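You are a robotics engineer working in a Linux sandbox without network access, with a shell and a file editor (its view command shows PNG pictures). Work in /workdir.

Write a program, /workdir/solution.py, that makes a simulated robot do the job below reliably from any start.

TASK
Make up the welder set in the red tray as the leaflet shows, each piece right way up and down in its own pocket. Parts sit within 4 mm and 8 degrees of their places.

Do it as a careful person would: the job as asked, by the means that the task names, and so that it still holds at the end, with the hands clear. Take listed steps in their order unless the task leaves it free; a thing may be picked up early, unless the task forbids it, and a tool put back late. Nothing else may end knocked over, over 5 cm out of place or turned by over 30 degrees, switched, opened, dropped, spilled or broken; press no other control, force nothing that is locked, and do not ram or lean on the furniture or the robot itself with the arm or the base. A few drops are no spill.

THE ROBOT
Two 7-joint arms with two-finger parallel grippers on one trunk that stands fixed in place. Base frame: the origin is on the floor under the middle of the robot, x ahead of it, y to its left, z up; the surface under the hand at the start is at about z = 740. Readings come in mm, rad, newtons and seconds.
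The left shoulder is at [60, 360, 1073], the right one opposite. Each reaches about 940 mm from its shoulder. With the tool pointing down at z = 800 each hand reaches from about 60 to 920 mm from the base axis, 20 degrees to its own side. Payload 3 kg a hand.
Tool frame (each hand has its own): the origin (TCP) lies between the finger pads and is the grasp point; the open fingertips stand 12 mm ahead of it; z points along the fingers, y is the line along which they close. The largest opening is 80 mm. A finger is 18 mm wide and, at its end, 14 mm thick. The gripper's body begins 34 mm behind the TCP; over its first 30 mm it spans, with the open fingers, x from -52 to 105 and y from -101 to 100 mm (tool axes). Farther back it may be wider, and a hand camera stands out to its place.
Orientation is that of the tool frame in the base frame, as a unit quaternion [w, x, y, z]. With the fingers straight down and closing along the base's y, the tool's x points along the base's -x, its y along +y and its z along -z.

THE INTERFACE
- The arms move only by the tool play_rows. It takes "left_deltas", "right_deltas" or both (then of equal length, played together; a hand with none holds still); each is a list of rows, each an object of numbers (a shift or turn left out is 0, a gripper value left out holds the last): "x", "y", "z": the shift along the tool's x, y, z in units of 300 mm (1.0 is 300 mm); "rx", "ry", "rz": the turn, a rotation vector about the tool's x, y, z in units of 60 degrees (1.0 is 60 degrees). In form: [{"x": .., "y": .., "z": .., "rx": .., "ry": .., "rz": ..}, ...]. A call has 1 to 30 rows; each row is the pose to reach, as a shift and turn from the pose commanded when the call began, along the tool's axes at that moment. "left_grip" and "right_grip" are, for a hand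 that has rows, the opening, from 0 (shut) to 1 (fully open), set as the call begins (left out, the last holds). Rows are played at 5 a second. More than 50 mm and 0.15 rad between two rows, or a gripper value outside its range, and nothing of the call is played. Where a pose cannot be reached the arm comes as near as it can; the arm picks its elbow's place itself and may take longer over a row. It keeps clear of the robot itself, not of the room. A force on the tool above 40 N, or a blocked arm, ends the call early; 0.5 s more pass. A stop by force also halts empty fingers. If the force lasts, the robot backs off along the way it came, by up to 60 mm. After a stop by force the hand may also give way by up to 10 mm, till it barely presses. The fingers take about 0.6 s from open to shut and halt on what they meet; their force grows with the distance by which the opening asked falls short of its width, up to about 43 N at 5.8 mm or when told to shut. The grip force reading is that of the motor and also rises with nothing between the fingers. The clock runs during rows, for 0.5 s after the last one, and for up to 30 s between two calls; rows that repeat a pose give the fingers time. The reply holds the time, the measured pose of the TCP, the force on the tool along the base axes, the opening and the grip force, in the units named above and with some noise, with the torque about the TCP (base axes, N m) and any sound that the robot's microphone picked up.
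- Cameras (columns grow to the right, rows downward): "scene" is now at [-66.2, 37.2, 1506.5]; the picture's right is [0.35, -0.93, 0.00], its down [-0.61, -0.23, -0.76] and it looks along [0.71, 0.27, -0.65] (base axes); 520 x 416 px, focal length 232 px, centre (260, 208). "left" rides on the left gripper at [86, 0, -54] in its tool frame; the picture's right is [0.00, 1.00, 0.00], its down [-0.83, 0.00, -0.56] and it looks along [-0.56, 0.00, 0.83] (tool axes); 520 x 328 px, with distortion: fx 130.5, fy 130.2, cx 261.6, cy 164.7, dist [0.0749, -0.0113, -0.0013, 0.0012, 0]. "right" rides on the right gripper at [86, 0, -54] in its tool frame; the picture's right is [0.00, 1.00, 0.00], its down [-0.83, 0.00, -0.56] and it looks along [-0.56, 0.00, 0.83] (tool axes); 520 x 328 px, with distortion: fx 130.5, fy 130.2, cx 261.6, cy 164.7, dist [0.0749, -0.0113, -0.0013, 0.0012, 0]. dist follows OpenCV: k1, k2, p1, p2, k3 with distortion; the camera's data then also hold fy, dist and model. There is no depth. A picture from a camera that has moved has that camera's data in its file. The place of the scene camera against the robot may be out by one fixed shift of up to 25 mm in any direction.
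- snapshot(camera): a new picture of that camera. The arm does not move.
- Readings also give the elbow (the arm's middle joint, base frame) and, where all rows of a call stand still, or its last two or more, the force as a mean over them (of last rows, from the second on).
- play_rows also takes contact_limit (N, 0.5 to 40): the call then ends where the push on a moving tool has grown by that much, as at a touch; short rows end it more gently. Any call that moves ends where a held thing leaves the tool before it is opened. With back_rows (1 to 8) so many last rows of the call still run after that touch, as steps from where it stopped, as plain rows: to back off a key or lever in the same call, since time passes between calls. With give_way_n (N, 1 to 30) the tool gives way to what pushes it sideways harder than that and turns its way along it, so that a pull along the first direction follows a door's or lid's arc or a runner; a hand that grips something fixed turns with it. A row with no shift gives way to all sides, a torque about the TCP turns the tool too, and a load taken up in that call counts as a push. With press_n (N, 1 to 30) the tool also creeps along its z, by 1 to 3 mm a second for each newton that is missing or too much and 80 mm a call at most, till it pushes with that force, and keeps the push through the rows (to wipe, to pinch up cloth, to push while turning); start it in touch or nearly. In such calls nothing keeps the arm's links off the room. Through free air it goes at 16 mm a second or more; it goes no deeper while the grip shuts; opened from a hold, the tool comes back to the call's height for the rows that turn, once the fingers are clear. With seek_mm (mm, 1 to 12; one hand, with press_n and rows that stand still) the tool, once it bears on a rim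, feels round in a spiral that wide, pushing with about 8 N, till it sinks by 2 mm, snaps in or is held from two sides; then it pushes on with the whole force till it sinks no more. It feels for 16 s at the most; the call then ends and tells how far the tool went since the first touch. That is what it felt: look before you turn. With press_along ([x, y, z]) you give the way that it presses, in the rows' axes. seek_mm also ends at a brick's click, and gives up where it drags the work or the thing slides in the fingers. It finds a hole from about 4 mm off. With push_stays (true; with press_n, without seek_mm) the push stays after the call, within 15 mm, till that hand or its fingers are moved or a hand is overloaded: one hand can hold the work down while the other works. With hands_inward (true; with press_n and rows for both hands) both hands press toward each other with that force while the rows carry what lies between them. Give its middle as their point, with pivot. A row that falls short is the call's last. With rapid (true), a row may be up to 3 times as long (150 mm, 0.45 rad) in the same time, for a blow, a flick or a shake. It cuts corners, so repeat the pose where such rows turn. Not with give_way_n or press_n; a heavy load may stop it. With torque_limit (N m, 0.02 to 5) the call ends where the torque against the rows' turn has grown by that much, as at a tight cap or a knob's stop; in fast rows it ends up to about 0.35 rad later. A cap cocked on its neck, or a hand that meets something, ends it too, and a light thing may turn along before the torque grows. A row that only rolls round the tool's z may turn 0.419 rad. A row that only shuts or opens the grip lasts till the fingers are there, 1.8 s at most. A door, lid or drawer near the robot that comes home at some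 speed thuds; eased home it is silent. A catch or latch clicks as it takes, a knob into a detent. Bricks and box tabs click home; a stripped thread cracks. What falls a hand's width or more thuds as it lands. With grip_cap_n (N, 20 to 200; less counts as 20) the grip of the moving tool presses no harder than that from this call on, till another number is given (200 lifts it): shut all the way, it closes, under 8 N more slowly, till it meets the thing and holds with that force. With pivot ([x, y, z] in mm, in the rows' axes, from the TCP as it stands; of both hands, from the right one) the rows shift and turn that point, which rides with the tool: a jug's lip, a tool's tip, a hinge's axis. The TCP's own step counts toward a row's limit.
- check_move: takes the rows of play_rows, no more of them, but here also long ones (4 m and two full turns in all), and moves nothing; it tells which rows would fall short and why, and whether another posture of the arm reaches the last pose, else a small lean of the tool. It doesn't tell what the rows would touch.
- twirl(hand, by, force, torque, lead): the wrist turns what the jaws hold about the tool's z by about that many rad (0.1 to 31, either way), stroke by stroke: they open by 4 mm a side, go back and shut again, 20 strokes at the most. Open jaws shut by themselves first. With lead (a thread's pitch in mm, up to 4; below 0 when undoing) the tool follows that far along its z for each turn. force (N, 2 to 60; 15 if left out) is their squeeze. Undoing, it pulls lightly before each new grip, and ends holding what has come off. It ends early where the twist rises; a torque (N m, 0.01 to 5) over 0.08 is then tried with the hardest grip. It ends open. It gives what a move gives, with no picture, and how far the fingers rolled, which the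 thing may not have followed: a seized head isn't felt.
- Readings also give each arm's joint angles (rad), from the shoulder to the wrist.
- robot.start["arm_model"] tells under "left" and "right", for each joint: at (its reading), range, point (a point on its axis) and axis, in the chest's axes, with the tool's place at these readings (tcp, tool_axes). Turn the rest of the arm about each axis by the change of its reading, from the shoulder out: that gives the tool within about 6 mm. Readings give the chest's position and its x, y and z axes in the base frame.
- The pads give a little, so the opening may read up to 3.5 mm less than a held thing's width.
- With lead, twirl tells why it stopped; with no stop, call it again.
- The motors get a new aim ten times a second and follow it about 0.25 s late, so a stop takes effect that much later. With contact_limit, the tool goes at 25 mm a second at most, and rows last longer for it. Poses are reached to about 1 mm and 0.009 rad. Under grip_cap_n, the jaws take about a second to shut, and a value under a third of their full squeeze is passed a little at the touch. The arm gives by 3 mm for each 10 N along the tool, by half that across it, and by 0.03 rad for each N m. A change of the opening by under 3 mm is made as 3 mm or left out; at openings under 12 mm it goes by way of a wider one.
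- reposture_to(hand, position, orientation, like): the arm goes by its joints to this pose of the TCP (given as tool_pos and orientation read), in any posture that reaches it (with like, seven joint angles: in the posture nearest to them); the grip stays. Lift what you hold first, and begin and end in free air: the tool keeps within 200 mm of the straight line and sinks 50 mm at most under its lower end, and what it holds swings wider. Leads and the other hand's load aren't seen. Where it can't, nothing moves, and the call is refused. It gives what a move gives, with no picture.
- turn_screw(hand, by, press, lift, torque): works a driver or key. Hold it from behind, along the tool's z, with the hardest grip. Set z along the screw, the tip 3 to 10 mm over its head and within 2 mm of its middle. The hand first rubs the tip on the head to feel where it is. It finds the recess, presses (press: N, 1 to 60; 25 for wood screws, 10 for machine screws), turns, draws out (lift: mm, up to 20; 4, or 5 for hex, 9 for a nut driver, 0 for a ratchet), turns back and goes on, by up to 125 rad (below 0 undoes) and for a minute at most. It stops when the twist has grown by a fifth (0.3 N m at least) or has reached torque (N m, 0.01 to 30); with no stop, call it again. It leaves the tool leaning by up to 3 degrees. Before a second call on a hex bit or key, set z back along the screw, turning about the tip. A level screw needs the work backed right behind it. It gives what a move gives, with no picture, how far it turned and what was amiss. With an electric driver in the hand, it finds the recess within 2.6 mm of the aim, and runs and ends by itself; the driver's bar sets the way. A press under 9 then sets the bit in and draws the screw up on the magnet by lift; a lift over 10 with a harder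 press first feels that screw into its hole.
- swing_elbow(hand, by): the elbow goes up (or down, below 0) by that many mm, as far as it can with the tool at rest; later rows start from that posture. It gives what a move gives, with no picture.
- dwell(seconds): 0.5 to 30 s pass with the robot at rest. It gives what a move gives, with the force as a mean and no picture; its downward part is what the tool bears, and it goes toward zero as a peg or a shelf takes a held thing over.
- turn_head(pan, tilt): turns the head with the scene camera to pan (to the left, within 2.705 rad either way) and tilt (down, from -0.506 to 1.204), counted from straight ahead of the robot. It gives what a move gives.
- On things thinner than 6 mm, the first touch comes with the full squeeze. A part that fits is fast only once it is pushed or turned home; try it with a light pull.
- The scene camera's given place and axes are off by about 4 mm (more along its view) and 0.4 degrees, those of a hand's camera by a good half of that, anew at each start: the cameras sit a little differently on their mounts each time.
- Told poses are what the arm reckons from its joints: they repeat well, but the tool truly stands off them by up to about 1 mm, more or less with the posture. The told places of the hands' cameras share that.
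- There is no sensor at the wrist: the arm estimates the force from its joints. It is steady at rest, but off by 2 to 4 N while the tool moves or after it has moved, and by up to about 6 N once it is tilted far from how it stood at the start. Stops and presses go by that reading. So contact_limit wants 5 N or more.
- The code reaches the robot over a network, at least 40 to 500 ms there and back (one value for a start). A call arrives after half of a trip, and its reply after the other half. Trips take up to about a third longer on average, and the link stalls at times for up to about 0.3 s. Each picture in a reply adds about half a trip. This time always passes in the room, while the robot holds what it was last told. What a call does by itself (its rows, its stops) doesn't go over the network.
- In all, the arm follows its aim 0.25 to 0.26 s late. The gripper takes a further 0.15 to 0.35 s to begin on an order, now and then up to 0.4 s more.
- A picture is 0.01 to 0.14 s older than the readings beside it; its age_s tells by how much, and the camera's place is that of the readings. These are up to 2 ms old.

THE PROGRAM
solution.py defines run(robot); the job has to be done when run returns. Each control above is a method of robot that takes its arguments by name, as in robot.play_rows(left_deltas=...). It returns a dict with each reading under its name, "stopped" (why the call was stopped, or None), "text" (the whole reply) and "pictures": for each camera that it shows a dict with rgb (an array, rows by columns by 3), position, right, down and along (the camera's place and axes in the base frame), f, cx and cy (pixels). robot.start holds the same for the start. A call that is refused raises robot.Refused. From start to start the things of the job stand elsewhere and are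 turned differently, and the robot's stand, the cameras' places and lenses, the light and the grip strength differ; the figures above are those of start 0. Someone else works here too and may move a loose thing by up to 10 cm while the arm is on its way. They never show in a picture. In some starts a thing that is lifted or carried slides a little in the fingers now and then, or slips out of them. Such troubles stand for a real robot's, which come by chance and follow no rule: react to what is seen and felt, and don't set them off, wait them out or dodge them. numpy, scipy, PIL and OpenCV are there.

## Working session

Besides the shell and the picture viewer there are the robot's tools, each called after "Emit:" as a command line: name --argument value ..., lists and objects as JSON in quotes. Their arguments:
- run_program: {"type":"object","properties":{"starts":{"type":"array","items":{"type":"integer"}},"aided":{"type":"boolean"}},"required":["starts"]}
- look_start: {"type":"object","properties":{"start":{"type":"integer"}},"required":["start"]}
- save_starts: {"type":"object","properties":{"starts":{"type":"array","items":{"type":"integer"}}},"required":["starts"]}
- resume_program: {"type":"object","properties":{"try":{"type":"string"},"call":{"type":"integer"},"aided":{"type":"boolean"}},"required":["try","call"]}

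Start 0 reads:
clock: 0.0
left_tool_pos: [378.2, 424.6, 995.1]
left_orientation: [0.0, 0.0, 1.0, -0.001]
left_contact_force: [0.0, 0.0, 0.0]
left_moment: [0.0, 0.0, 0.0]
left_opening: 80.0
left_finger_force: 0.0
left_joint angles: [-0.23, -0.613, 0.031, 2.862, 0.026, 0.892, -0.22]
left_elbow: [-51.0, 331.1, 1379.2]
right_tool_pos: [483.3, 37.9, 1030.5]
right_orientation: [0.0, 0.0, 1.0, 0.0]
right_contact_force: [0.0, 0.0, 0.0]
right_moment: [0.0, 0.0, 0.0]
right_opening: 80.0
right_finger_force: 0.0
right_joint angles: [0.663, 0.138, 0.094, 2.002, -0.016, 1.002, 0.764]
right_elbow: [152.8, -276.9, 1375.2]
chest position: [-0.1, 0.0, 1072.8]
chest axes: [[1.0, 0.0, 0.0], [0.0, 1.0, 0.0], [0.0, 0.0, 1.0]]
head pan, tilt: [0.363, 0.707]
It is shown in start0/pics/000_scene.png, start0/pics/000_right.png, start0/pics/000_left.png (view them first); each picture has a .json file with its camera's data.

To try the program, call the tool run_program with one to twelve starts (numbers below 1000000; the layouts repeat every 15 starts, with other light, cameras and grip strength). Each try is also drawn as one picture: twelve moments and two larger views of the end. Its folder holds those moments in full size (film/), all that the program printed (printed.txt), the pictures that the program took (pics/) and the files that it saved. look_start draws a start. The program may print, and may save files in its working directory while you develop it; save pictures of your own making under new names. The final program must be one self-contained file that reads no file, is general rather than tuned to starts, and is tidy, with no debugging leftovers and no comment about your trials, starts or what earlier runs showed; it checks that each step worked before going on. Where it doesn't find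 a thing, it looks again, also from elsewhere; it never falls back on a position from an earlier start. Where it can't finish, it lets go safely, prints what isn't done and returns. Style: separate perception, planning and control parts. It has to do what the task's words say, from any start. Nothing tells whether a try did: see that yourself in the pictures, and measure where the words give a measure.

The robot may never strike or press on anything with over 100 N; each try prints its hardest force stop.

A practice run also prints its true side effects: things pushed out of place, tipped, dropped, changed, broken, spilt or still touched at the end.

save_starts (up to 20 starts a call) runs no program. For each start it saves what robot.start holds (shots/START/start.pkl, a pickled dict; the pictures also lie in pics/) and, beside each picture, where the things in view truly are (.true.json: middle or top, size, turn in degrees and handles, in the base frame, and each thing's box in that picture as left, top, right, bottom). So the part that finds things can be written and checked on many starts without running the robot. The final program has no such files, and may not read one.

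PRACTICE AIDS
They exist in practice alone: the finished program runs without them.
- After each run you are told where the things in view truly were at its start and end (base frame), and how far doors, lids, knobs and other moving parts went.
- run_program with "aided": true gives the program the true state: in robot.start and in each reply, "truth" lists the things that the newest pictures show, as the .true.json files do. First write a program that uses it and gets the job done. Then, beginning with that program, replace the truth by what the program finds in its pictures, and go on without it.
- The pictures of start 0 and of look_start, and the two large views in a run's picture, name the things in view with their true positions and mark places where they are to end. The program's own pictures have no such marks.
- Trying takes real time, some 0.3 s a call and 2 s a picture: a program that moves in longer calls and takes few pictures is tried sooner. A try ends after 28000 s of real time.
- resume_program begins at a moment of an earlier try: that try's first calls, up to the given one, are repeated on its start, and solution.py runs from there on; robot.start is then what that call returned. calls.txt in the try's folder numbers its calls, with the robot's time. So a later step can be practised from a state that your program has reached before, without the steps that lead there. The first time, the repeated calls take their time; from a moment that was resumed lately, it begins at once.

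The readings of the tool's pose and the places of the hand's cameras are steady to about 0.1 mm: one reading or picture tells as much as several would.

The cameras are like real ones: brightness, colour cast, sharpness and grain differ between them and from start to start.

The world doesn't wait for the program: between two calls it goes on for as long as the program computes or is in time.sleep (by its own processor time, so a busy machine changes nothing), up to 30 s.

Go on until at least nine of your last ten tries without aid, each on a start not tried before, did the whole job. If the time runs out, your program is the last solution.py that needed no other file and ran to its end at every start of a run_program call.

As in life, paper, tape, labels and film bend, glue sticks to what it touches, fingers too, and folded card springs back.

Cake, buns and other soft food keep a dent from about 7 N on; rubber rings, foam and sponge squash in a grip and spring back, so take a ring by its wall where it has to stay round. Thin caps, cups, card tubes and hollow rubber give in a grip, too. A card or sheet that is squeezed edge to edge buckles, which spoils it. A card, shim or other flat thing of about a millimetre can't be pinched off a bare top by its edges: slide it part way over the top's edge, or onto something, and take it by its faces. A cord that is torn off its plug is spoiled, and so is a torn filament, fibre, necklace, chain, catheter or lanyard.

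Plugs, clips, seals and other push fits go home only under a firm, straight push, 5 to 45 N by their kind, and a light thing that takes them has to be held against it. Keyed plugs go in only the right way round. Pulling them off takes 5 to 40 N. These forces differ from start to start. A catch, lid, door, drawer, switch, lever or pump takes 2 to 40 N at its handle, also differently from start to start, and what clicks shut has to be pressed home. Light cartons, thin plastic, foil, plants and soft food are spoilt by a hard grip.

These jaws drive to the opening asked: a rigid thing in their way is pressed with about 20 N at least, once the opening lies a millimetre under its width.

```bash
cd /workdir; ls -laR . | head -50; cat start0/pics/*.json; nproc; free -g; python3 -c "import cv2, numpy, scipy; print(cv2.__version__, numpy.__version__, scipy.__version__)"; pip list 2>/dev/null
```

```text
.:
total 16
drwxr-xr-x  4 agent agent 4096 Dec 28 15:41 .
drwxr-xr-x 22 root  root  4096 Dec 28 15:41 ..
drwxr-xr-x  2 agent agent 4096 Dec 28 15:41 pics
drwxr-xr-x  3 agent agent 4096 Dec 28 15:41 start0

./pics:
total 8
drwxr-xr-x 2 agent agent 4096 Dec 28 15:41 .
drwxr-xr-x 4 agent agent 4096 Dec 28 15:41 ..

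./start0:
total 12
drwxr-xr-x 3 agent agent 4096 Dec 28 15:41 .
drwxr-xr-x 4 agent agent 4096 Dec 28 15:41 ..
drwxr-xr-x 2 agent agent 4096 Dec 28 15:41 pics

./start0/pics:
total 780
drwxr-xr-x 2 agent agent   4096 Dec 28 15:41 .
drwxr-xr-x 3 agent agent   4096 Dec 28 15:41 ..
-rw-r--r-- 1 agent agent    273 Jan  1  1970 000_left.json
-rw-r--r-- 1 agent agent 228250 Jan  1  1970 000_left.png
-rw-r--r-- 1 agent agent    271 Jan  1  1970 000_right.json
-rw-r--r-- 1 agent agent 257792 Jan  1  1970 000_right.png
-rw-r--r-- 1 agent agent    194 Jan  1  1970 000_scene.json
-rw-r--r-- 1 agent agent 287592 Jan  1  1970 000_scene.png
{"position": [292.0, 424.4, 1049.2], "right": [0.0002, 1.0, -0.0021], "down": [0.8266, 0.0011, 0.5628], "along": [0.5628, -0.0018, -0.8266], "f": 130.5, "cx": 261.6, "cy": 164.7, "fy": 130.2, "dist": [0.0749, -0.0113, -0.0013, 0.0012, 0], "model": "radial", "age_s": 0.053}{"position": [397.0, 38.0, 1084.8], "right": [-0.0005, 1.0, -0.001], "down": [0.8265, 0.0011, 0.5629], "along": [0.5629, -0.0005, -0.8265], "f": 130.5, "cx": 261.6, "cy": 164.7, "fy": 130.2, "dist": [0.0749, -0.0113, -0.0013, 0.0012, 0], "model": "radial", "age_s": 0.05}{"position": [-66.2, 37.2, 1506.5], "right": [0.355, -0.9349, 0.0], "down": [-0.6073, -0.2306, -0.7603], "along": [0.7108, 0.2699, -0.6496], "f": 232.5, "cx": 260.0, "cy": 208.0, "age_s": 0.047}2
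               total        used        free      shared  buff/cache   available
Mem:               3           0           3           0           0           3
Swap:              0           0           0
4.12.0 2.3.5 1.16.1
```

View /workdir/start0/pics/000_scene.png

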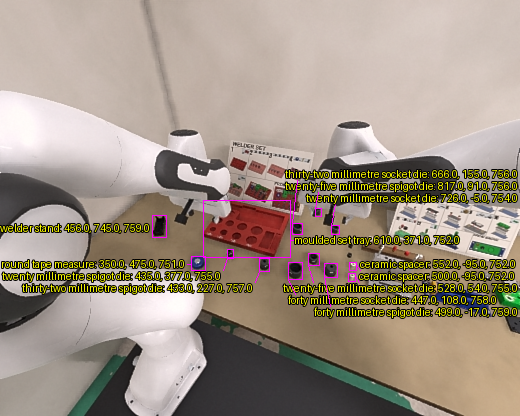

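View /workdir/start0/pics/000_right.png

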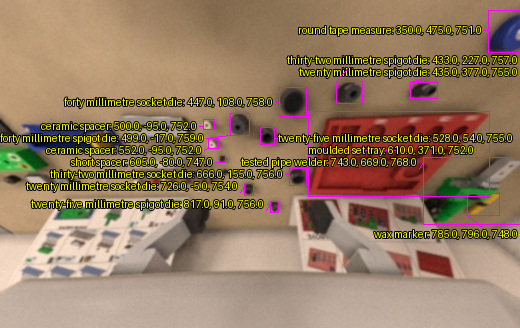

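View /workdir/start0/pics/000_left.png

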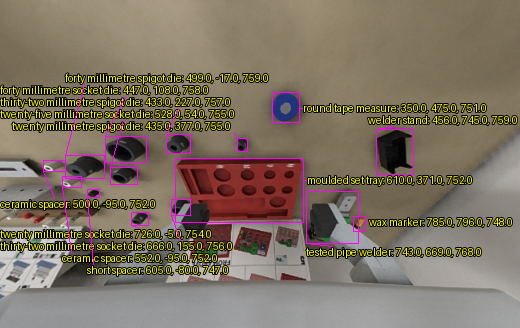

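Emit:
save_starts --starts '[0,1,2,3,4,5,6,7,8,9,10,11,12,13,14]'

```text
shots/0: start.pkl, pics/000_scene.true.json, pics/000_right.true.json, pics/000_left.true.json
shots/1: start.pkl, pics/000_scene.true.json, pics/000_right.true.json, pics/000_left.true.json
shots/2: start.pkl, pics/000_scene.true.json, pics/000_right.true.json, pics/000_left.true.json
shots/3: start.pkl, pics/000_scene.true.json, pics/000_right.true.json, pics/000_left.true.json
shots/4: start.pkl, pics/000_scene.true.json, pics/000_right.true.json, pics/000_left.true.json
shots/5: start.pkl, pics/000_scene.true.json, pics/000_right.true.json, pics/000_left.true.json
shots/6: start.pkl, pics/000_scene.true.json, pics/000_right.true.json, pics/000_left.true.json
shots/7: start.pkl, pics/000_scene.true.json, pics/000_right.true.json, pics/000_left.true.json
shots/8: start.pkl, pics/000_scene.true.json, pics/000_right.true.json, pics/000_left.true.json
shots/9: start.pkl, pics/000_scene.true.json, pics/000_right.true.json, pics/000_left.true.json
shots/10: start.pkl, pics/000_scene.true.json, pics/000_right.true.json, pics/000_left.true.json
shots/11: start.pkl, pics/000_scene.true.json, pics/000_right.true.json, pics/000_left.true.json
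shots/12: start.pkl, pics/000_scene.true.json, pics/000_right.true.json, pics/000_left.true.json
shots/13: start.pkl, pics/000_scene.true.json, pics/000_right.true.json, pics/000_left.true.json
shots/14: start.pkl, pics/000_scene.true.json, pics/000_right.true.json, pics/000_left.true.json
```

Emit:
look_start --start 1

```text
clock: 0.0
left_tool_pos: [372.1, 490.9, 1064.1]
left_orientation: [0.0, 0.0, 1.0, 0.0]
left_contact_force: [0.0, 0.0, 0.0]
left_moment: [0.0, 0.0, 0.0]
left_opening: 79.9
left_finger_force: 0.0
left_joint angles: [-0.403, -0.661, 0.005, 2.705, 0.003, 1.096, -0.401]
left_elbow: [-57.9, 309.0, 1373.1]
right_tool_pos: [477.9, 83.7, 1027.1]
right_orientation: [0.0, 0.0, 1.0, 0.0]
right_contact_force: [0.0, 0.0, 0.0]
right_moment: [0.0, 0.0, 0.0]
right_opening: 79.9
right_finger_force: 0.1
right_joint angles: [0.733, 0.223, 0.089, 1.894, -0.023, 1.025, 0.831]
right_elbow: [167.1, -254.0, 1363.0]
chest position: [-0.1, -0.1, 1073.1]
chest axes: [[1.0, 0.0, 0.0], [0.0, 1.0, 0.0], [0.0, 0.0, 1.0]]
head pan, tilt: [0.487, 0.85]
pictures: runs/002_start1/pics/000_scene.png, runs/002_start1/pics/000_right.png, runs/002_start1/pics/000_left.png
```

```bash
cd /workdir; ls -R shots/0 runs; cat shots/0/pics/000_scene.true.json; echo; cat shots/0/pics/000_right.true.json; python3 -c "
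import pickle
d=pickle.load(open('shots/0/start.pkl','rb'))
for k,v in d.items():
    if k=='pictures':
        for c,p in v.items(): print(c,{kk:(vv.shape if hasattr(vv,'shape') else vv) for kk,vv in p.items()})
    else: print(k,':',v)
"
```

```text
runs:
002_start1

runs/002_start1:
pics

runs/002_start1/pics:
000_left.json
000_left.png
000_right.json
000_right.png
000_scene.json
000_scene.png

shots/0:
pics
start.pkl

shots/0/pics:
000_left.json
000_left.png
000_left.true.json
000_right.json
000_right.png
000_right.true.json
000_scene.json
000_scene.png
000_scene.true.json
{"time_s": 0.0, "things": [{"name": "moulded set tray", "centre": [610.0, 371.0, 752.0], "size": [330.0, 250.0, 24.0], "yaw": -89.0, "tilt": 0, "foot_top_z": [740.0, 764.0], "box": [203, 200, 290, 257]}, {"name": "twenty millimetre socket die", "centre": [726.0, -5.0, 754.0], "size": [32.0, 32.0, 28.0], "yaw": 95.0, "tilt": 0, "foot_top_z": [740.0, 768.0], "box": [331, 225, 339, 234]}, {"name": "twenty millimetre spigot die", "centre": [435.0, 377.0, 755.0], "size": [26.0, 26.0, 30.0], "yaw": -40.0, "tilt": 0, "foot_top_z": [740.0, 770.0], "box": [227, 249, 233, 258]}, {"name": "twenty-five millimetre socket die", "centre": [528.0, 54.0, 755.0], "size": [37.0, 37.0, 30.0], "yaw": -78.0, "tilt": 0, "foot_top_z": [740.0, 770.0], "box": [308, 253, 319, 265]}, {"name": "twenty-five millimetre spigot die", "centre": [817.0, 91.0, 756.0], "size": [31.0, 31.0, 32.0], "yaw": 130.0, "tilt": 0, "foot_top_z": [740.0, 772.0], "box": [315, 208, 321, 216]}, {"name": "thirty-two millimetre socket die", "centre": [666.0, 155.0, 756.0], "size": [44.0, 44.0, 33.0], "yaw": -28.0, "tilt": 0, "foot_top_z": [740.0, 773.0], "box": [292, 223, 302, 234]}, {"name": "thirty-two millimetre spigot die", "centre": [433.0, 227.0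, 757.0], "size": [38.0, 38.0, 35.0], "yaw": -45.0, "tilt": 0, "foot_top_z": [740.0, 775.0], "box": [259, 258, 269, 271]}, {"name": "forty millimetre socket die", "centre": [447.0, 108.0, 758.0], "size": [52.0, 52.0, 36.0], "yaw": -118.0, "tilt": 0, "foot_top_z": [740.0, 776.0], "box": [288, 262, 302, 279]}, {"name": "forty millimetre spigot die", "centre": [499.0, -17.0, 759.0], "size": [46.0, 46.0, 38.0], "yaw": 162.0, "tilt": 0, "foot_top_z": [740.0, 778.0], "box": [324, 263, 337, 277]}, {"name": "tested pipe welder", "centre": [743.0, 669.0, 768.0], "size": [289.0, 104.0, 56.0], "yaw": -1.0, "tilt": 0, "foot_top_z": [740.0, 796.0]}, {"name": "welder stand", "centre": [456.0, 745.0, 759.0], "size": [40.0, 96.0, 38.0], "yaw": -58.0, "tilt": 0, "foot_top_z": [740.0, 778.0], "box": [152, 215, 166, 237]}, {"name": "wax marker", "centre": [785.0, 796.0, 748.0], "size": [16.0, 98.0, 16.0], "yaw": -86.0, "tilt": 0, "foot_top_z": [740.0, 756.0]}, {"name": "round tape measure", "centre": [350.0, 475.0, 751.0], "size": [52.0, 52.0, 22.0], "yaw": -47.0, "tilt": 0, "foot_top_z": [740.0, 762.0], "box": [191, 256, 205, 270]}, {"name": "ceramic spacer", "centre": [500.0, -95.0, 752.0], "size": [18.0, 17.0, 24.0], "yaw": -90.0, "tilt": 0, "foot_top_z": [740.0, 764.0], "box": [348, 273, 355, 281]}, {"name": "ceramic spacer", "centre": [552.0, -95.0, 752.0], "size": [18.0, 17.0, 24.0], "yaw": -90.0, "tilt": 0, "foot_top_z": [740.0, 764.0], "box": [349, 262, 356, 270]}, {"name": "short spacer", "centre": [605.0, -80.0, 747.0], "size": [18.0, 17.0, 14.0], "yaw": -90.0, "tilt": 0, "foot_top_z": [740.0, 754.0]}]}
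{"time_s": 0.0, "things": [{"name": "moulded set tray", "centre": [610.0, 371.0, 752.0], "size": [330.0, 250.0, 24.0], "yaw": -89.0, "tilt": 0, "foot_top_z": [740.0, 764.0], "box": [308, 111, 489, 196]}, {"name": "twenty millimetre socket die", "centre": [726.0, -5.0, 754.0], "size": [32.0, 32.0, 28.0], "yaw": 95.0, "tilt": 0, "foot_top_z": [740.0, 768.0], "box": [244, 183, 253, 195]}, {"name": "twenty millimetre spigot die", "centre": [435.0, 377.0, 755.0], "size": [26.0, 26.0, 30.0], "yaw": -40.0, "tilt": 0, "foot_top_z": [740.0, 770.0], "box": [410, 82, 437, 98]}, {"name": "twenty-five millimetre socket die", "centre": [528.0, 54.0, 755.0], "size": [37.0, 37.0, 30.0], "yaw": -78.0, "tilt": 0, "foot_top_z": [740.0, 770.0], "box": [260, 127, 274, 144]}, {"name": "twenty-five millimetre spigot die", "centre": [817.0, 91.0, 756.0], "size": [31.0, 31.0, 32.0], "yaw": 130.0, "tilt": 0, "foot_top_z": [740.0, 772.0], "box": [270, 201, 278, 212]}, {"name": "thirty-two millimetre socket die", "centre": [666.0, 155.0, 756.0], "size": [44.0, 44.0, 33.0], "yaw": -28.0, "tilt": 0, "foot_top_z": [740.0, 773.0], "box": [289, 168, 306, 185]}, {"name": "thirty-two millimetre spigot die", "centre": [433.0, 227.0, 757.0], "size": [38.0, 38.0, 35.0], "yaw": -45.0, "tilt": 0, "foot_top_z": [740.0, 775.0], "box": [336, 81, 362, 103]}, {"name": "forty millimetre socket die", "centre": [447.0, 108.0, 758.0], "size": [52.0, 52.0, 36.0], "yaw": -118.0, "tilt": 0, "foot_top_z": [740.0, 776.0], "box": [279, 87, 306, 116]}, {"name": "forty millimetre spigot die", "centre": [499.0, -17.0, 759.0], "size": [46.0, 46.0, 38.0], "yaw": 162.0, "tilt": 0, "foot_top_z": [740.0, 778.0], "box": [230, 113, 249, 135]}, {"name": "tested pipe welder", "centre": [743.0, 669.0, 768.0], "size": [289.0, 104.0, 56.0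], "yaw": -1.0, "tilt": 0, "foot_top_z": [740.0, 796.0], "box": [423, 157, 523, 224]}, {"name": "welder stand", "centre": [456.0, 745.0, 759.0], "size": [40.0, 96.0, 38.0], "yaw": -58.0, "tilt": 0, "foot_top_z": [740.0, 778.0]}, {"name": "wax marker", "centre": [785.0, 796.0, 748.0], "size": [16.0, 98.0, 16.0], "yaw": -86.0, "tilt": 0, "foot_top_z": [740.0, 756.0], "box": [467, 193, 499, 215]}, {"name": "round tape measure", "centre": [350.0, 475.0, 751.0], "size": [52.0, 52.0, 22.0], "yaw": -47.0, "tilt": 0, "foot_top_z": [740.0, 762.0], "box": [488, 10, 535, 52]}, {"name": "ceramic spacer", "centre": [500.0, -95.0, 752.0], "size": [18.0, 17.0, 24.0], "yaw": -90.0, "tilt": 0, "foot_top_z": [740.0, 764.0], "box": [203, 119, 214, 129]}, {"name": "ceramic spacer", "centre": [552.0, -95.0, 752.0], "size": [18.0, 17.0, 24.0], "yaw": -90.0, "tilt": 0, "foot_top_z": [740.0, 764.0], "box": [208, 138, 218, 148]}, {"name": "short spacer", "centre": [605.0, -80.0, 747.0], "size": [18.0, 17.0, 14.0], "yaw": -90.0, "tilt": 0, "foot_top_z": [740.0, 754.0], "box": [219, 155, 225, 162]}]}stopped : None
text : clock: 0.0
left_tool_pos: [378.2, 424.6, 995.1]
left_orientation: [0.0, 0.0, 1.0, -0.001]
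left_contact_force: [0.0, 0.0, 0.0]
left_moment: [0.0, 0.0, 0.0]
left_opening: 80.0
left_finger_force: 0.0
left_joint angles: [-0.23, -0.613, 0.031, 2.862, 0.026, 0.892, -0.22]
left_elbow: [-51.0, 331.1, 1379.2]
right_tool_pos: [483.3, 37.9, 1030.5]
right_orientation: [0.0, 0.0, 1.0, 0.0]
right_contact_force: [0.0, 0.0, 0.0]
right_moment: [0.0, 0.0, 0.0]
right_opening: 80.0
right_finger_force: 0.0
right_joint angles: [0.663, 0.138, 0.094, 2.002, -0.016, 1.002, 0.764]
right_elbow: [152.8, -276.9, 1375.2]
chest position: [-0.1, 0.0, 1072.8]
chest axes: [[1.0, 0.0, 0.0], [0.0, 1.0, 0.0], [0.0, 0.0, 1.0]]
head pan, tilt: [0.363, 0.707]
clock : 0.0
left_tool_pos : [378.2, 424.6, 995.1]
left_orientation : [0.0, 0.0, 1.0, -0.001]
left_contact_force : [0.0, 0.0, 0.0]
left_moment : [0.0, 0.0, 0.0]
left_opening : 80.0
left_finger_force : 0.0
left_joint angles : [-0.23, -0.613, 0.031, 2.862, 0.026, 0.892, -0.22]
left_elbow : [-51.0, 331.1, 1379.2]
right_tool_pos : [483.3, 37.9, 1030.5]
right_orientation : [0.0, 0.0, 1.0, 0.0]
right_contact_force : [0.0, 0.0, 0.0]
right_moment : [0.0, 0.0, 0.0]
right_opening : 80.0
right_finger_force : 0.0
right_joint angles : [0.663, 0.138, 0.094, 2.002, -0.016, 1.002, 0.764]
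right_elbow : [152.8, -276.9, 1375.2]
chest position : [-0.1, 0.0, 1072.8]
chest axes : [[1.0, 0.0, 0.0], [0.0, 1.0, 0.0], [0.0, 0.0, 1.0]]
head pan, tilt : [0.363, 0.707]
scene {'position': (3,), 'right': (3,), 'down': (3,), 'along': (3,), 'f': 232.5, 'cx': 260.0, 'cy': 208.0, 'age_s': 0.047, 'rgb': (416, 520, 3)}
right {'position': (3,), 'right': (3,), 'down': (3,), 'along': (3,), 'f': 130.5, 'cx': 261.6, 'cy': 164.7, 'fy': 130.2, 'dist': (5,), 'model': 'radial', 'age_s': 0.05, 'rgb': (328, 520, 3)}
left {'position': (3,), 'right': (3,), 'down': (3,), 'along': (3,), 'f': 130.5, 'cx': 261.6, 'cy': 164.7, 'fy': 130.2, 'dist': (5,), 'model': 'radial', 'age_s': 0.053, 'rgb': (328, 520, 3)}
arm_model : {'left': {'at': [-0.23003, -0.61244, 0.03176, 2.86164, 0.02531, 0.89221, -0.22009], 'range': [[-2.86234, 2.86234], [-1.72788, 1.72788], [-2.86234, 2.86234], [0.10472, 3.03687], [-2.86234, 2.86234], [-0.57596, 3.12414], [-3.64774, 2.07694]], 'point': [[60.0, 360.0, 0.0], [60.0, 360.0, 0.0], [-116.9, 318.6, 258.6], [-50.6, 331.4, 306.0], [292.2, 405.6, 129.2], [292.2, 405.6, 129.2], [378.1, 424.7, 22.2]], 'axis': [[0.0, 0.0, -1.0], [-0.228, 0.9737, 0.0], [0.5597, 0.131, -0.8183], [-0.2026, 0.9791, 0.0182], [-0.7599, -0.1689, 0.6277], [-0.2182, 0.9759, -0.0015], [-0.0004, 0.0015, 1.0]], 'slides': [False, False, False, False, False, False, False], 'tcp': [378.2, 424.5, -77.8], 'tool_axes': [[-1.0, 0.0001, -0.0004], [0.0001, 1.0, -0.0015], [0.0004, -0.0015, -1.0]]}, 'right': {'at': [0.6634, 0.13771, 0.0946, 2.00277, -0.01623, 1.00147, 0.76533], 'range': [[-2.86234, 2.86234], [-1.72788, 1.72788], [-2.86234, 2.86234], [0.10472, 3.03687], [-2.86234, 2.86234], [-0.57596, 3.12414], [-3.64774, 2.07694]], 'point': [[60.0, -360.0, 0.0], [60.0, -360.0, 0.0], [94.2, -333.3, 313.0], [153.5,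 -277.1, 301.7], [419.7, -23.1, 164.4], [419.7, -23.1, 164.4], [483.2, 37.9, 57.4]], 'axis': [[0.0, 0.0, 1.0], [-0.6158, 0.7879, 0.0], [0.1081, 0.0845, 0.9905], [-0.6868, 0.7268, 0.013], [0.6075, 0.5837, -0.5387], [-0.6931, 0.7208, -0.0007], [0.0008, -0.0002, -1.0]], 'slides': [False, False, False, False, False, False, False], 'tcp': [483.3, 37.9, -42.6], 'tool_axes': [[-1.0, -0.0005, -0.0008], [-0.0005, 1.0, -0.0002], [0.0008, -0.0002, -1.0]]}}
```

View /workdir/runs/002_start1/pics/000_scene.png

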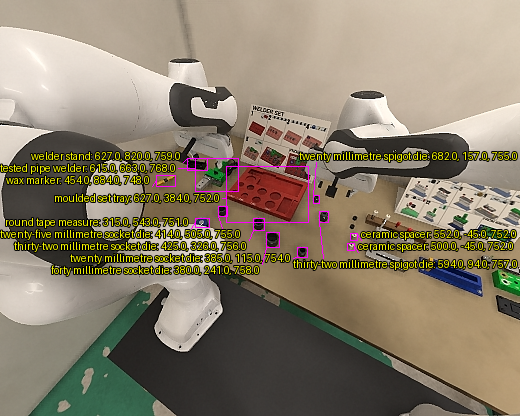

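```bash
cd /workdir; cat > /tmp/tr.py <<'E'
import json,pickle
for s in range(15):
    T={}
    for c in ['scene','left','right']:
        for t in json.load(open(f'shots/{s}/pics/000_{c}.true.json'))['things']:
            T[(t['name'],tuple(t['centre']))]=t
    d=pickle.load(open(f'shots/{s}/start.pkl','rb'))
    print('---',s,d['left_tool_pos'],d['right_tool_pos'],d['head pan, tilt'],d['chest position'])
    for t in T.values(): print('  ',t['name'],t['centre'],t['size'],t['yaw'],t['tilt'],{k:v for k,v in t.items() if k not in('name','centre','size','yaw','tilt','box','foot_top_z')})
E
python3 /tmp/tr.py
```

```text
--- 0 [378.2, 424.6, 995.1] [483.3, 37.9, 1030.5] [0.363, 0.707] [-0.1, 0.0, 1072.8]
   moulded set tray [610.0, 371.0, 752.0] [330.0, 250.0, 24.0] -89.0 0 {}
   twenty millimetre socket die [726.0, -5.0, 754.0] [32.0, 32.0, 28.0] 95.0 0 {}
   twenty millimetre spigot die [435.0, 377.0, 755.0] [26.0, 26.0, 30.0] -40.0 0 {}
   twenty-five millimetre socket die [528.0, 54.0, 755.0] [37.0, 37.0, 30.0] -78.0 0 {}
   twenty-five millimetre spigot die [817.0, 91.0, 756.0] [31.0, 31.0, 32.0] 130.0 0 {}
   thirty-two millimetre socket die [666.0, 155.0, 756.0] [44.0, 44.0, 33.0] -28.0 0 {}
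   thirty-two millimetre spigot die [433.0, 227.0, 757.0] [38.0, 38.0, 35.0] -45.0 0 {}
   forty millimetre socket die [447.0, 108.0, 758.0] [52.0, 52.0, 36.0] -118.0 0 {}
   forty millimetre spigot die [499.0, -17.0, 759.0] [46.0, 46.0, 38.0] 162.0 0 {}
   tested pipe welder [743.0, 669.0, 768.0] [289.0, 104.0, 56.0] -1.0 0 {}
   welder stand [456.0, 745.0, 759.0] [40.0, 96.0, 38.0] -58.0 0 {}
   wax marker [785.0, 796.0, 748.0] [16.0, 98.0, 16.0] -86.0 0 {}
   round tape measure [350.0, 475.0, 751.0] [52.0, 52.0, 22.0] -47.0 0 {}
   ceramic spacer [500.0, -95.0, 752.0] [18.0, 17.0, 24.0] -90.0 0 {}
   ceramic spacer [552.0, -95.0, 752.0] [18.0, 17.0, 24.0] -90.0 0 {}
   short spacer [605.0, -80.0, 747.0] [18.0, 17.0, 14.0] -90.0 0 {}
--- 1 [372.1, 490.9, 1064.1] [477.9, 83.7, 1027.1] [0.487, 0.85] [-0.1, -0.1, 1073.1]
   moulded set tray [627.0, 384.0, 752.0] [330.0, 250.0, 24.0] -88.0 0 {}
   twenty millimetre socket die [385.0, 115.0, 754.0] [32.0, 32.0, 28.0] -64.0 0 {}
   twenty millimetre spigot die [682.0, 157.0, 755.0] [26.0, 26.0, 30.0] 177.0 0 {}
   twenty-five millimetre socket die [414.0, 505.0, 755.0] [37.0, 37.0, 30.0] -95.0 0 {}
   twenty-five millimetre spigot die [753.0, 109.0, 756.0] [31.0, 31.0, 32.0] -71.0 0 {}
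   thirty-two millimetre socket die [425.0, 326.0, 756.0] [44.0, 44.0, 33.0] -114.0 0 {}
   thirty-two millimetre spigot die [594.0, 94.0, 757.0] [38.0, 38.0, 35.0] 169.0 0 {}
   forty millimetre socket die [380.0, 241.0, 758.0] [52.0, 52.0, 36.0] -68.0 0 {}
   forty millimetre spigot die [879.0, 110.0, 759.0] [46.0, 46.0, 38.0] -114.0 0 {}
   tested pipe welder [615.0, 663.0, 768.0] [289.0, 104.0, 56.0] 1.0 0 {}
   welder stand [627.0, 820.0, 759.0] [40.0, 96.0, 38.0] -165.0 0 {}
   wax marker [454.0, 884.0, 748.0] [16.0, 98.0, 16.0] 71.0 0 {}
   round tape measure [315.0, 543.0, 751.0] [52.0, 52.0, 22.0] -56.0 0 {}
   ceramic spacer [500.0, -45.0, 752.0] [18.0, 17.0, 24.0] -90.0 0 {}
   ceramic spacer [552.0, -45.0, 752.0] [18.0, 17.0, 24.0] -90.0 0 {}
   short spacer [605.0, -30.0, 747.0] [18.0, 17.0, 14.0] -90.0 0 {}
--- 2 [192.6, 758.5, 1044.8] [583.7, 37.4, 1088.6] [0.585, 0.867] [-0.0, 0.0, 1073.0]
   moulded set tray [485.0, 498.0, 752.0] [330.0, 250.0, 24.0] -167.0 0 {}
   twenty millimetre socket die [471.0, 162.0, 754.0] [32.0, 32.0, 28.0] 108.0 0 {}
   twenty millimetre spigot die [520.0, 276.0, 755.0] [26.0, 26.0, 30.0] -7.0 0 {}
   twenty-five millimetre socket die [377.0, 85.0, 755.0] [37.0, 37.0, 30.0] 15.0 0 {}
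   twenty-five millimetre spigot die [672.0, 106.0, 756.0] [31.0, 31.0, 32.0] 18.0 0 {}
   thirty-two millimetre socket die [369.0, 177.0, 756.0] [44.0, 44.0, 33.0] -74.0 0 {}
   thirty-two millimetre spigot die [596.0, 255.0, 757.0] [38.0, 38.0, 35.0] -119.0 0 {}
   forty millimetre socket die [692.0, 188.0, 758.0] [52.0, 52.0, 36.0] -30.0 0 {}
   forty millimetre spigot die [562.0, 120.0, 759.0] [46.0, 46.0, 38.0] -86.0 0 {}
   tested pipe welder [565.0, 778.0, 768.0] [289.0, 104.0, 56.0] -11.0 0 {}
   welder stand [551.0, 963.0, 759.0] [40.0, 96.0, 38.0] -42.0 0 {}
   wax marker [675.0, 928.0, 748.0] [16.0, 98.0, 16.0] -3.0 0 {}
   round tape measure [303.0, 781.0, 751.0] [52.0, 52.0, 22.0] 58.0 0 {}
   cartridge heater [675.0, -44.0, 776.0] [16.0, 16.0, 64.0] -90.0 0 {}
   ceramic spacer [552.0, 5.0, 752.0] [18.0, 17.0, 24.0] -90.0 0 {}
   short spacer [605.0, 20.0, 747.0] [18.0, 17.0, 14.0] -90.0 0 {}
--- 3 [455.6, 510.3, 1076.2] [543.6, 4.5, 1087.7] [0.595, 0.735] [-0.0, 0.1, 1073.1]
   moulded set tray [616.0, 384.0, 752.0] [330.0, 250.0, 24.0] -84.0 0 {}
   twenty millimetre socket die [624.0, 127.0, 754.0] [32.0, 32.0, 28.0] 46.0 0 {}
   twenty millimetre spigot die [770.0, 7.0, 755.0] [26.0, 26.0, 30.0] 81.0 0 {}
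   twenty-five millimetre socket die [435.0, 144.0, 755.0] [37.0, 37.0, 30.0] 53.0 0 {}
   twenty-five millimetre spigot die [687.0, 117.0, 756.0] [31.0, 31.0, 32.0] -83.0 0 {}
   thirty-two millimetre socket die [679.0, 41.0, 756.0] [44.0, 44.0, 33.0] -166.0 0 {}
   thirty-two millimetre spigot die [347.0, 116.0, 757.0] [38.0, 38.0, 35.0] 76.0 0 {}
   forty millimetre socket die [517.0, 94.0, 758.0] [52.0, 52.0, 36.0] -157.0 0 {}
   forty millimetre spigot die [541.0, -17.0, 759.0] [46.0, 46.0, 38.0] 48.0 0 {}
   tested pipe welder [620.0, 630.0, 768.0] [289.0, 104.0, 56.0] 0.0 0 {}
   welder stand [570.0, 756.0, 759.0] [40.0, 96.0, 38.0] -18.0 0 {}
   wax marker [657.0, 858.0, 748.0] [16.0, 98.0, 16.0] -76.0 0 {}
   round tape measure [403.0, 485.0, 751.0] [52.0, 52.0, 22.0] 62.0 0 {}
   ceramic spacer [552.0, -95.0, 752.0] [18.0, 17.0, 24.0] -90.0 0 {}
   ceramic spacer [500.0, -95.0, 752.0] [18.0, 17.0, 24.0] -90.0 0 {}
   short spacer [605.0, -80.0, 747.0] [18.0, 17.0, 14.0] -90.0 0 {}
--- 4 [350.8, 462.0, 1073.8] [602.2, 36.2, 1076.2] [0.508, 0.859] [-0.0, 0.1, 1073.1]
   moulded set tray [604.0, 359.0, 752.0] [330.0, 250.0, 24.0] -100.0 0 {}
   twenty millimetre socket die [806.0, 93.0, 754.0] [32.0, 32.0, 28.0] 45.0 0 {}
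   twenty millimetre spigot die [402.0, 218.0, 755.0] [26.0, 26.0, 30.0] 157.0 0 {}
   twenty-five millimetre socket die [402.0, 61.0, 755.0] [37.0, 37.0, 30.0] -16.0 0 {}
   twenty-five millimetre spigot die [744.0, 56.0, 756.0] [31.0, 31.0, 32.0] 166.0 0 {}
   thirty-two millimetre socket die [590.0, 92.0, 756.0] [44.0, 44.0, 33.0] 147.0 0 {}
   thirty-two millimetre spigot die [585.0, -3.0, 757.0] [38.0, 38.0, 35.0] -139.0 0 {}
   forty millimetre socket die [305.0, 344.0, 758.0] [52.0, 52.0, 36.0] 45.0 0 {}
   forty millimetre spigot die [496.0, 52.0, 759.0] [46.0, 46.0, 38.0] -121.0 0 {}
   tested pipe welder [543.0, 628.0, 768.0] [289.0, 104.0, 56.0] 2.0 0 {}
   welder stand [645.0, 780.0, 759.0] [40.0, 96.0, 38.0] -69.0 0 {}
   wax marker [680.0, 857.0, 748.0] [16.0, 98.0, 16.0] 96.0 0 {}
   round tape measure [487.0, 841.0, 751.0] [52.0, 52.0, 22.0] 87.0 0 {}
   short spacer [605.0, -80.0, 747.0] [18.0, 17.0, 14.0] -90.0 0 {}
   short spacer [657.0, -80.0, 747.0] [18.0, 17.0, 14.0] -90.0 0 {}
   ceramic spacer [552.0, -95.0, 752.0] [18.0, 17.0, 24.0] -90.0 0 {}
--- 5 [363.4, 559.5, 1033.5] [622.1, 38.1, 1066.0] [0.485, 0.846] [0.1, -0.1, 1073.0]
   moulded set tray [619.0, 361.0, 752.0] [330.0, 250.0, 24.0] -84.0 0 {}
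   twenty millimetre socket die [584.0, 94.0, 754.0] [32.0, 32.0, 28.0] 68.0 0 {}
   twenty millimetre spigot die [415.0, 227.0, 755.0] [26.0, 26.0, 30.0] 131.0 0 {}
   twenty-five millimetre socket die [355.0, 313.0, 755.0] [37.0, 37.0, 30.0] 121.0 0 {}
   twenty-five millimetre spigot die [833.0, 76.0, 756.0] [31.0, 31.0, 32.0] 101.0 0 {}
   thirty-two millimetre socket die [600.0, 27.0, 756.0] [44.0, 44.0, 33.0] 105.0 0 {}
   thirty-two millimetre spigot die [452.0, 71.0, 757.0] [38.0, 38.0, 35.0] 113.0 0 {}
   forty millimetre socket die [694.0, 141.0, 758.0] [52.0, 52.0, 36.0] 0.0 0 {}
   forty millimetre spigot die [710.0, 67.0, 759.0] [46.0, 46.0, 38.0] -20.0 0 {}
   tested pipe welder [609.0, 631.0, 768.0] [289.0, 104.0, 56.0] 7.0 0 {}
   welder stand [576.0, 778.0, 759.0] [40.0, 96.0, 38.0] -28.0 0 {}
   wax marker [712.0, 787.0, 748.0] [16.0, 98.0, 16.0] 151.0 0 {}
   round tape measure [382.0, 577.0, 751.0] [52.0, 52.0, 22.0] 118.0 0 {}
   short spacer [605.0, -80.0, 747.0] [18.0, 17.0, 14.0] -90.0 0 {}
   short spacer [657.0, -80.0, 747.0] [18.0, 17.0, 14.0] -90.0 0 {}
   cartridge heater [675.0, -144.0, 776.0] [16.0, 16.0, 64.0] -90.0 0 {}
--- 6 [436.9, 456.2, 1035.3] [406.5, 56.0, 1057.7] [0.443, 0.864] [0.1, -0.1, 1072.8]
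   moulded set tray [485.0, 375.0, 752.0] [330.0, 250.0, 24.0] 161.0 0 {}
   twenty millimetre socket die [401.0, 129.0, 754.0] [32.0, 32.0, 28.0] 33.0 0 {}
   twenty millimetre spigot die [659.0, -18.0, 755.0] [26.0, 26.0, 30.0] 123.0 0 {}
   twenty-five millimetre socket die [369.0, 45.0, 755.0] [37.0, 37.0, 30.0] 45.0 0 {}
   twenty-five millimetre spigot die [769.0, 96.0, 756.0] [31.0, 31.0, 32.0] 147.0 0 {}
   thirty-two millimetre socket die [756.0, -35.0, 756.0] [44.0, 44.0, 33.0] -26.0 0 {}
   thirty-two millimetre spigot die [515.0, 146.0, 757.0] [38.0, 38.0, 35.0] -49.0 0 {}
   forty millimetre socket die [531.0, 69.0, 758.0] [52.0, 52.0, 36.0] -151.0 0 {}
   forty millimetre spigot die [701.0, 97.0, 759.0] [46.0, 46.0, 38.0] -171.0 0 {}
   tested pipe welder [548.0, 665.0, 768.0] [289.0, 104.0, 56.0] 1.0 0 {}
   welder stand [811.0, 759.0, 759.0] [40.0, 96.0, 38.0] -152.0 0 {}
   wax marker [696.0, 791.0, 748.0] [16.0, 98.0, 16.0] 0.0 0 {}
   round tape measure [566.0, 796.0, 751.0] [52.0, 52.0, 22.0] 96.0 0 {}
   ceramic spacer [500.0, -95.0, 752.0] [18.0, 17.0, 24.0] -90.0 0 {}
   ceramic spacer [552.0, -95.0, 752.0] [18.0, 17.0, 24.0] -90.0 0 {}
   short spacer [605.0, -80.0, 747.0] [18.0, 17.0, 14.0] -90.0 0 {}
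--- 7 [380.8, 563.8, 1028.2] [406.4, 57.4, 1058.9] [0.473, 0.843] [0.1, -0.1, 1073.0]
   moulded set tray [540.0, 411.0, 752.0] [330.0, 250.0, 24.0] -170.0 0 {}
   twenty millimetre socket die [555.0, 134.0, 754.0] [32.0, 32.0, 28.0] 141.0 0 {}
   twenty millimetre spigot die [613.0, 36.0, 755.0] [26.0, 26.0, 30.0] -142.0 0 {}
   twenty-five millimetre socket die [625.0, 151.0, 755.0] [37.0, 37.0, 30.0] -14.0 0 {}
   twenty-five millimetre spigot die [347.0, 152.0, 756.0] [31.0, 31.0, 32.0] -111.0 0 {}
   thirty-two millimetre socket die [715.0, -11.0, 756.0] [44.0, 44.0, 33.0] 125.0 0 {}
   thirty-two millimetre spigot die [519.0, -46.0, 757.0] [38.0, 38.0, 35.0] 21.0 0 {}
   forty millimetre socket die [865.0, 62.0, 758.0] [52.0, 52.0, 36.0] 4.0 0 {}
   forty millimetre spigot die [552.0, 215.0, 759.0] [46.0, 46.0, 38.0] -165.0 0 {}
   tested pipe welder [711.0, 773.0, 768.0] [289.0, 104.0, 56.0] -101.0 0 {}
   welder stand [293.0, 671.0, 759.0] [40.0, 96.0, 38.0] -21.0 0 {}
   wax marker [425.0, 738.0, 748.0] [16.0, 98.0, 16.0] -120.0 0 {}
   round tape measure [291.0, 510.0, 751.0] [52.0, 52.0, 22.0] -165.0 0 {}
   ceramic spacer [500.0, -95.0, 752.0] [18.0, 17.0, 24.0] -90.0 0 {}
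   ceramic spacer [552.0, -95.0, 752.0] [18.0, 17.0, 24.0] -90.0 0 {}
   short spacer [605.0, -80.0, 747.0] [18.0, 17.0, 14.0] -90.0 0 {}
--- 8 [383.0, 532.6, 1085.8] [651.1, 37.3, 1024.3] [0.435, 0.838] [0.0, 0.0, 1073.0]
   moulded set tray [654.0, 424.0, 752.0] [330.0, 250.0, 24.0] -87.0 0 {}
   twenty millimetre socket die [720.0, 112.0, 754.0] [32.0, 32.0, 28.0] -171.0 0 {}
   twenty millimetre spigot die [705.0, 15.0, 755.0] [26.0, 26.0, 30.0] 116.0 0 {}
   twenty-five millimetre socket die [574.0, 88.0, 755.0] [37.0, 37.0, 30.0] 118.0 0 {}
   twenty-five millimetre spigot die [853.0, 113.0, 756.0] [31.0, 31.0, 32.0] 129.0 0 {}
   thirty-two millimetre socket die [565.0, 177.0, 756.0] [44.0, 44.0, 33.0] -101.0 0 {}
   thirty-two millimetre spigot die [646.0, 148.0, 757.0] [38.0, 38.0, 35.0] -20.0 0 {}
   forty millimetre socket die [372.0, 294.0, 758.0] [52.0, 52.0, 36.0] 110.0 0 {}
   forty millimetre spigot die [784.0, 157.0, 759.0] [46.0, 46.0, 38.0] 27.0 0 {}
   tested pipe welder [647.0, 668.0, 768.0] [289.0, 104.0, 56.0] 2.0 0 {}
   welder stand [630.0, 866.0, 759.0] [40.0, 96.0, 38.0] 91.0 0 {}
   wax marker [866.0, 724.0, 748.0] [16.0, 98.0, 16.0] -87.0 0 {}
   round tape measure [348.0, 603.0, 751.0] [52.0, 52.0, 22.0] 48.0 0 {}
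   short spacer [655.0, -30.0, 747.0] [18.0, 17.0, 14.0] -90.0 0 {}
   cartridge heater [725.0, -94.0, 776.0] [16.0, 16.0, 64.0] -90.0 0 {}
   ceramic spacer [602.0, -45.0, 752.0] [18.0, 17.0, 24.0] -90.0 0 {}
--- 9 [319.9, 452.5, 1073.5] [593.2, 11.4, 1071.8] [0.356, 0.878] [-0.0, -0.1, 1073.1]
   moulded set tray [600.0, 412.0, 752.0] [330.0, 250.0, 24.0] -92.0 0 {}
   twenty millimetre socket die [707.0, 198.0, 754.0] [32.0, 32.0, 28.0] 171.0 0 {}
   twenty millimetre spigot die [809.0, 73.0, 755.0] [26.0, 26.0, 30.0] -139.0 0 {}
   twenty-five millimetre socket die [677.0, 135.0, 755.0] [37.0, 37.0, 30.0] -69.0 0 {}
   twenty-five millimetre spigot die [518.0, 107.0, 756.0] [31.0, 31.0, 32.0] 131.0 0 {}
   thirty-two millimetre socket die [323.0, 52.0, 756.0] [44.0, 44.0, 33.0] 125.0 0 {}
   thirty-two millimetre spigot die [427.0, 62.0, 757.0] [38.0, 38.0, 35.0] -122.0 0 {}
   forty millimetre socket die [404.0, 261.0, 758.0] [52.0, 52.0, 36.0] -176.0 0 {}
   forty millimetre spigot die [573.0, 198.0, 759.0] [46.0, 46.0, 38.0] -94.0 0 {}
   tested pipe welder [607.0, 655.0, 768.0] [289.0, 104.0, 56.0] -3.0 0 {}
   welder stand [573.0, 846.0, 759.0] [40.0, 96.0, 38.0] 14.0 0 {}
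   wax marker [762.0, 827.0, 748.0] [16.0, 98.0, 16.0] -51.0 0 {}
   round tape measure [309.0, 489.0, 751.0] [52.0, 52.0, 22.0] -94.0 0 {}
   cartridge heater [675.0, -94.0, 776.0] [16.0, 16.0, 64.0] -90.0 0 {}
   ceramic spacer [552.0, -45.0, 752.0] [18.0, 17.0, 24.0] -90.0 0 {}
   short spacer [605.0, -30.0, 747.0] [18.0, 17.0, 14.0] -90.0 0 {}
--- 10 [375.7, 426.2, 1073.5] [406.6, 54.8, 1076.5] [0.417, 0.92] [0.1, 0.1, 1073.0]
   moulded set tray [627.0, 347.0, 752.0] [330.0, 250.0, 24.0] -93.0 0 {}
   twenty millimetre socket die [294.0, 96.0, 754.0] [32.0, 32.0, 28.0] -34.0 0 {}
   twenty millimetre spigot die [495.0, 17.0, 755.0] [26.0, 26.0, 30.0] 73.0 0 {}
   twenty-five millimetre socket die [410.0, 102.0, 755.0] [37.0, 37.0, 30.0] 172.0 0 {}
   twenty-five millimetre spigot die [424.0, 208.0, 756.0] [31.0, 31.0, 32.0] 74.0 0 {}
   thirty-two millimetre socket die [681.0, 115.0, 756.0] [44.0, 44.0, 33.0] 16.0 0 {}
   thirty-two millimetre spigot die [537.0, 76.0, 757.0] [38.0, 38.0, 35.0] 10.0 0 {}
   forty millimetre socket die [853.0, 18.0, 758.0] [52.0, 52.0, 36.0] -142.0 0 {}
   forty millimetre spigot die [622.0, 5.0, 759.0] [46.0, 46.0, 38.0] 123.0 0 {}
   tested pipe welder [606.0, 600.0, 768.0] [289.0, 104.0, 56.0] 1.0 0 {}
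   welder stand [799.0, 705.0, 759.0] [40.0, 96.0, 38.0] -77.0 0 {}
   wax marker [495.0, 733.0, 748.0] [16.0, 98.0, 16.0] -28.0 0 {}
   round tape measure [400.0, 614.0, 751.0] [52.0, 52.0, 22.0] -8.0 0 {}
   ceramic spacer [500.0, -95.0, 752.0] [18.0, 17.0, 24.0] -90.0 0 {}
   ceramic spacer [552.0, -95.0, 752.0] [18.0, 17.0, 24.0] -90.0 0 {}
   short spacer [605.0, -80.0, 747.0] [18.0, 17.0, 14.0] -90.0 0 {}
--- 11 [443.1, 464.2, 985.0] [586.8, 99.9, 991.2] [0.367, 0.873] [-0.0, 0.1, 1073.1]
   moulded set tray [627.0, 346.0, 752.0] [330.0, 250.0, 24.0] -93.0 0 {}
   twenty millimetre socket die [664.0, 116.0, 754.0] [32.0, 32.0, 28.0] 104.0 0 {}
   twenty millimetre spigot die [351.0, 151.0, 755.0] [26.0, 26.0, 30.0] -34.0 0 {}
   twenty-five millimetre socket die [520.0, 39.0, 755.0] [37.0, 37.0, 30.0] 33.0 0 {}
   twenty-five millimetre spigot die [775.0, 108.0, 756.0] [31.0, 31.0, 32.0] 153.0 0 {}
   thirty-two millimetre socket die [780.0, -11.0, 756.0] [44.0, 44.0, 33.0] 134.0 0 {}
   thirty-two millimetre spigot die [448.0, 194.0, 757.0] [38.0, 38.0, 35.0] -28.0 0 {}
   forty millimetre socket die [533.0, -43.0, 758.0] [52.0, 52.0, 36.0] 5.0 0 {}
   forty millimetre spigot die [411.0, 105.0, 759.0] [46.0, 46.0, 38.0] -95.0 0 {}
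   tested pipe welder [598.0, 619.0, 768.0] [289.0, 104.0, 56.0] -179.0 0 {}
   welder stand [520.0, 829.0, 759.0] [40.0, 96.0, 38.0] 17.0 0 {}
   wax marker [781.0, 809.0, 748.0] [16.0, 98.0, 16.0] 4.0 0 {}
   round tape measure [398.0, 445.0, 751.0] [52.0, 52.0, 22.0] -149.0 0 {}
   short spacer [605.0, -80.0, 747.0] [18.0, 17.0, 14.0] -90.0 0 {}
   ceramic spacer [552.0, -95.0, 752.0] [18.0, 17.0, 24.0] -90.0 0 {}
   short spacer [657.0, -80.0, 747.0] [18.0, 17.0, 14.0] -90.0 0 {}
--- 12 [427.8, 486.4, 1048.1] [578.4, 31.4, 1087.1] [0.391, 0.881] [-0.1, 0.0, 1073.0]
   moulded set tray [620.0, 366.0, 752.0] [330.0, 250.0, 24.0] -93.0 0 {}
   twenty millimetre socket die [806.0, 70.0, 754.0] [32.0, 32.0, 28.0] -109.0 0 {}
   twenty millimetre spigot die [423.0, 186.0, 755.0] [26.0, 26.0, 30.0] 167.0 0 {}
   twenty-five millimetre socket die [452.0, 16.0, 755.0] [37.0, 37.0, 30.0] -80.0 0 {}
   twenty-five millimetre spigot die [694.0, 2.0, 756.0] [31.0, 31.0, 32.0] 69.0 0 {}
   thirty-two millimetre socket die [316.0, 279.0, 756.0] [44.0, 44.0, 33.0] -125.0 0 {}
   thirty-two millimetre spigot die [481.0, 156.0, 757.0] [38.0, 38.0, 35.0] 11.0 0 {}
   forty millimetre socket die [702.0, 112.0, 758.0] [52.0, 52.0, 36.0] 46.0 0 {}
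   forty millimetre spigot die [597.0, 104.0, 759.0] [46.0, 46.0, 38.0] 41.0 0 {}
   tested pipe welder [599.0, 640.0, 768.0] [289.0, 104.0, 56.0] 1.0 0 {}
   welder stand [672.0, 866.0, 759.0] [40.0, 96.0, 38.0] -93.0 0 {}
   wax marker [774.0, 798.0, 748.0] [16.0, 98.0, 16.0] -147.0 0 {}
   round tape measure [607.0, 788.0, 751.0] [52.0, 52.0, 22.0] 32.0 0 {}
   short spacer [605.0, -80.0, 747.0] [18.0, 17.0, 14.0] -90.0 0 {}
   ceramic spacer [552.0, -95.0, 752.0] [18.0, 17.0, 24.0] -90.0 0 {}
   cartridge heater [675.0, -144.0, 776.0] [16.0, 16.0, 64.0] -90.0 0 {}
--- 13 [378.2, 467.7, 1049.2] [484.0, 26.4, 1034.2] [0.374, 0.873] [0.2, 0.0, 1073.0]
   moulded set tray [555.0, 380.0, 752.0] [330.0, 250.0, 24.0] -86.0 0 {}
   twenty millimetre socket die [719.0, -38.0, 754.0] [32.0, 32.0, 28.0] -110.0 0 {}
   twenty millimetre spigot die [329.0, 269.0, 755.0] [26.0, 26.0, 30.0] 1.0 0 {}
   twenty-five millimetre socket die [678.0, 150.0, 755.0] [37.0, 37.0, 30.0] -149.0 0 {}
   twenty-five millimetre spigot die [599.0, -27.0, 756.0] [31.0, 31.0, 32.0] -67.0 0 {}
   thirty-two millimetre socket die [653.0, 46.0, 756.0] [44.0, 44.0, 33.0] 163.0 0 {}
   thirty-two millimetre spigot die [448.0, 63.0, 757.0] [38.0, 38.0, 35.0] -127.0 0 {}
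   forty millimetre socket die [443.0, -24.0, 758.0] [52.0, 52.0, 36.0] -87.0 0 {}
   forty millimetre spigot die [527.0, 93.0, 759.0] [46.0, 46.0, 38.0] 41.0 0 {}
   tested pipe welder [620.0, 630.0, 768.0] [289.0, 104.0, 56.0] 0.0 0 {}
   welder stand [533.0, 798.0, 759.0] [40.0, 96.0, 38.0] 163.0 0 {}
   wax marker [666.0, 768.0, 748.0] [16.0, 98.0, 16.0] 36.0 0 {}
   round tape measure [401.0, 647.0, 751.0] [52.0, 52.0, 22.0] 126.0 0 {}
   ceramic spacer [500.0, -95.0, 752.0] [18.0, 17.0, 24.0] -90.0 0 {}
   ceramic spacer [552.0, -95.0, 752.0] [18.0, 17.0, 24.0] -90.0 0 {}
   short spacer [605.0, -80.0, 747.0] [18.0, 17.0, 14.0] -90.0 0 {}
--- 14 [350.5, 416.0, 1045.4] [466.6, -463.7, 1071.2] [0.487, 0.93] [0.2, -0.1, 1073.1]
   moulded set tray [577.0, 388.0, 752.0] [330.0, 250.0, 24.0] -91.0 0 {}
   twenty millimetre socket die [660.0, 89.0, 754.0] [32.0, 32.0, 28.0] 72.0 0 {}
   twenty millimetre spigot die [710.0, 9.0, 755.0] [26.0, 26.0, 30.0] 107.0 0 {}
   twenty-five millimetre socket die [585.0, 135.0, 755.0] [37.0, 37.0, 30.0] -76.0 0 {}
   twenty-five millimetre spigot die [516.0, 186.0, 756.0] [31.0, 31.0, 32.0] 74.0 0 {}
   thirty-two millimetre socket die [809.0, 56.0, 756.0] [44.0, 44.0, 33.0] 10.0 0 {}
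   thirty-two millimetre spigot die [631.0, 24.0, 757.0] [38.0, 38.0, 35.0] 76.0 0 {}
   forty millimetre socket die [328.0, 331.0, 758.0] [52.0, 52.0, 36.0] 49.0 0 {}
   forty millimetre spigot die [734.0, 96.0, 759.0] [46.0, 46.0, 38.0] -87.0 0 {}
   tested pipe welder [731.0, 684.0, 768.0] [289.0, 104.0, 56.0] 177.0 0 {}
   welder stand [827.0, 784.0, 759.0] [40.0, 96.0, 38.0] -89.0 0 {}
   wax marker [563.0, 785.0, 748.0] [16.0, 98.0, 16.0] 75.0 0 {}
   round tape measure [397.0, 709.0, 751.0] [52.0, 52.0, 22.0] 142.0 0 {}
   mounting flange [515.0, -655.0, 747.0] [150.0, 58.0, 15.0] -90.0 0 {}
   large heating plate [585.0, -225.0, 805.0] [132.0, 20.0, 130.0] -90.0 0 {}
   heat shield [510.0, -225.0, 747.0] [140.0, 48.0, 15.0] -90.0 0 {}
```

```bash
cd /workdir; mkdir -p v; python3 -c "
import cv2,numpy as np
ims=[cv2.imread(f'shots/{s}/pics/000_scene.png') for s in range(15)]
cv2.imwrite('v/a.png',np.vstack([np.hstack(ims[i*3:i*3+3]) for i in range(3)]))
cv2.imwrite('v/b.png',cv2.resize(ims[0][120:300,130:400],None,fx=5,fy=5,interpolation=cv2.INTER_CUBIC))
"
```

```text
(no output)
```

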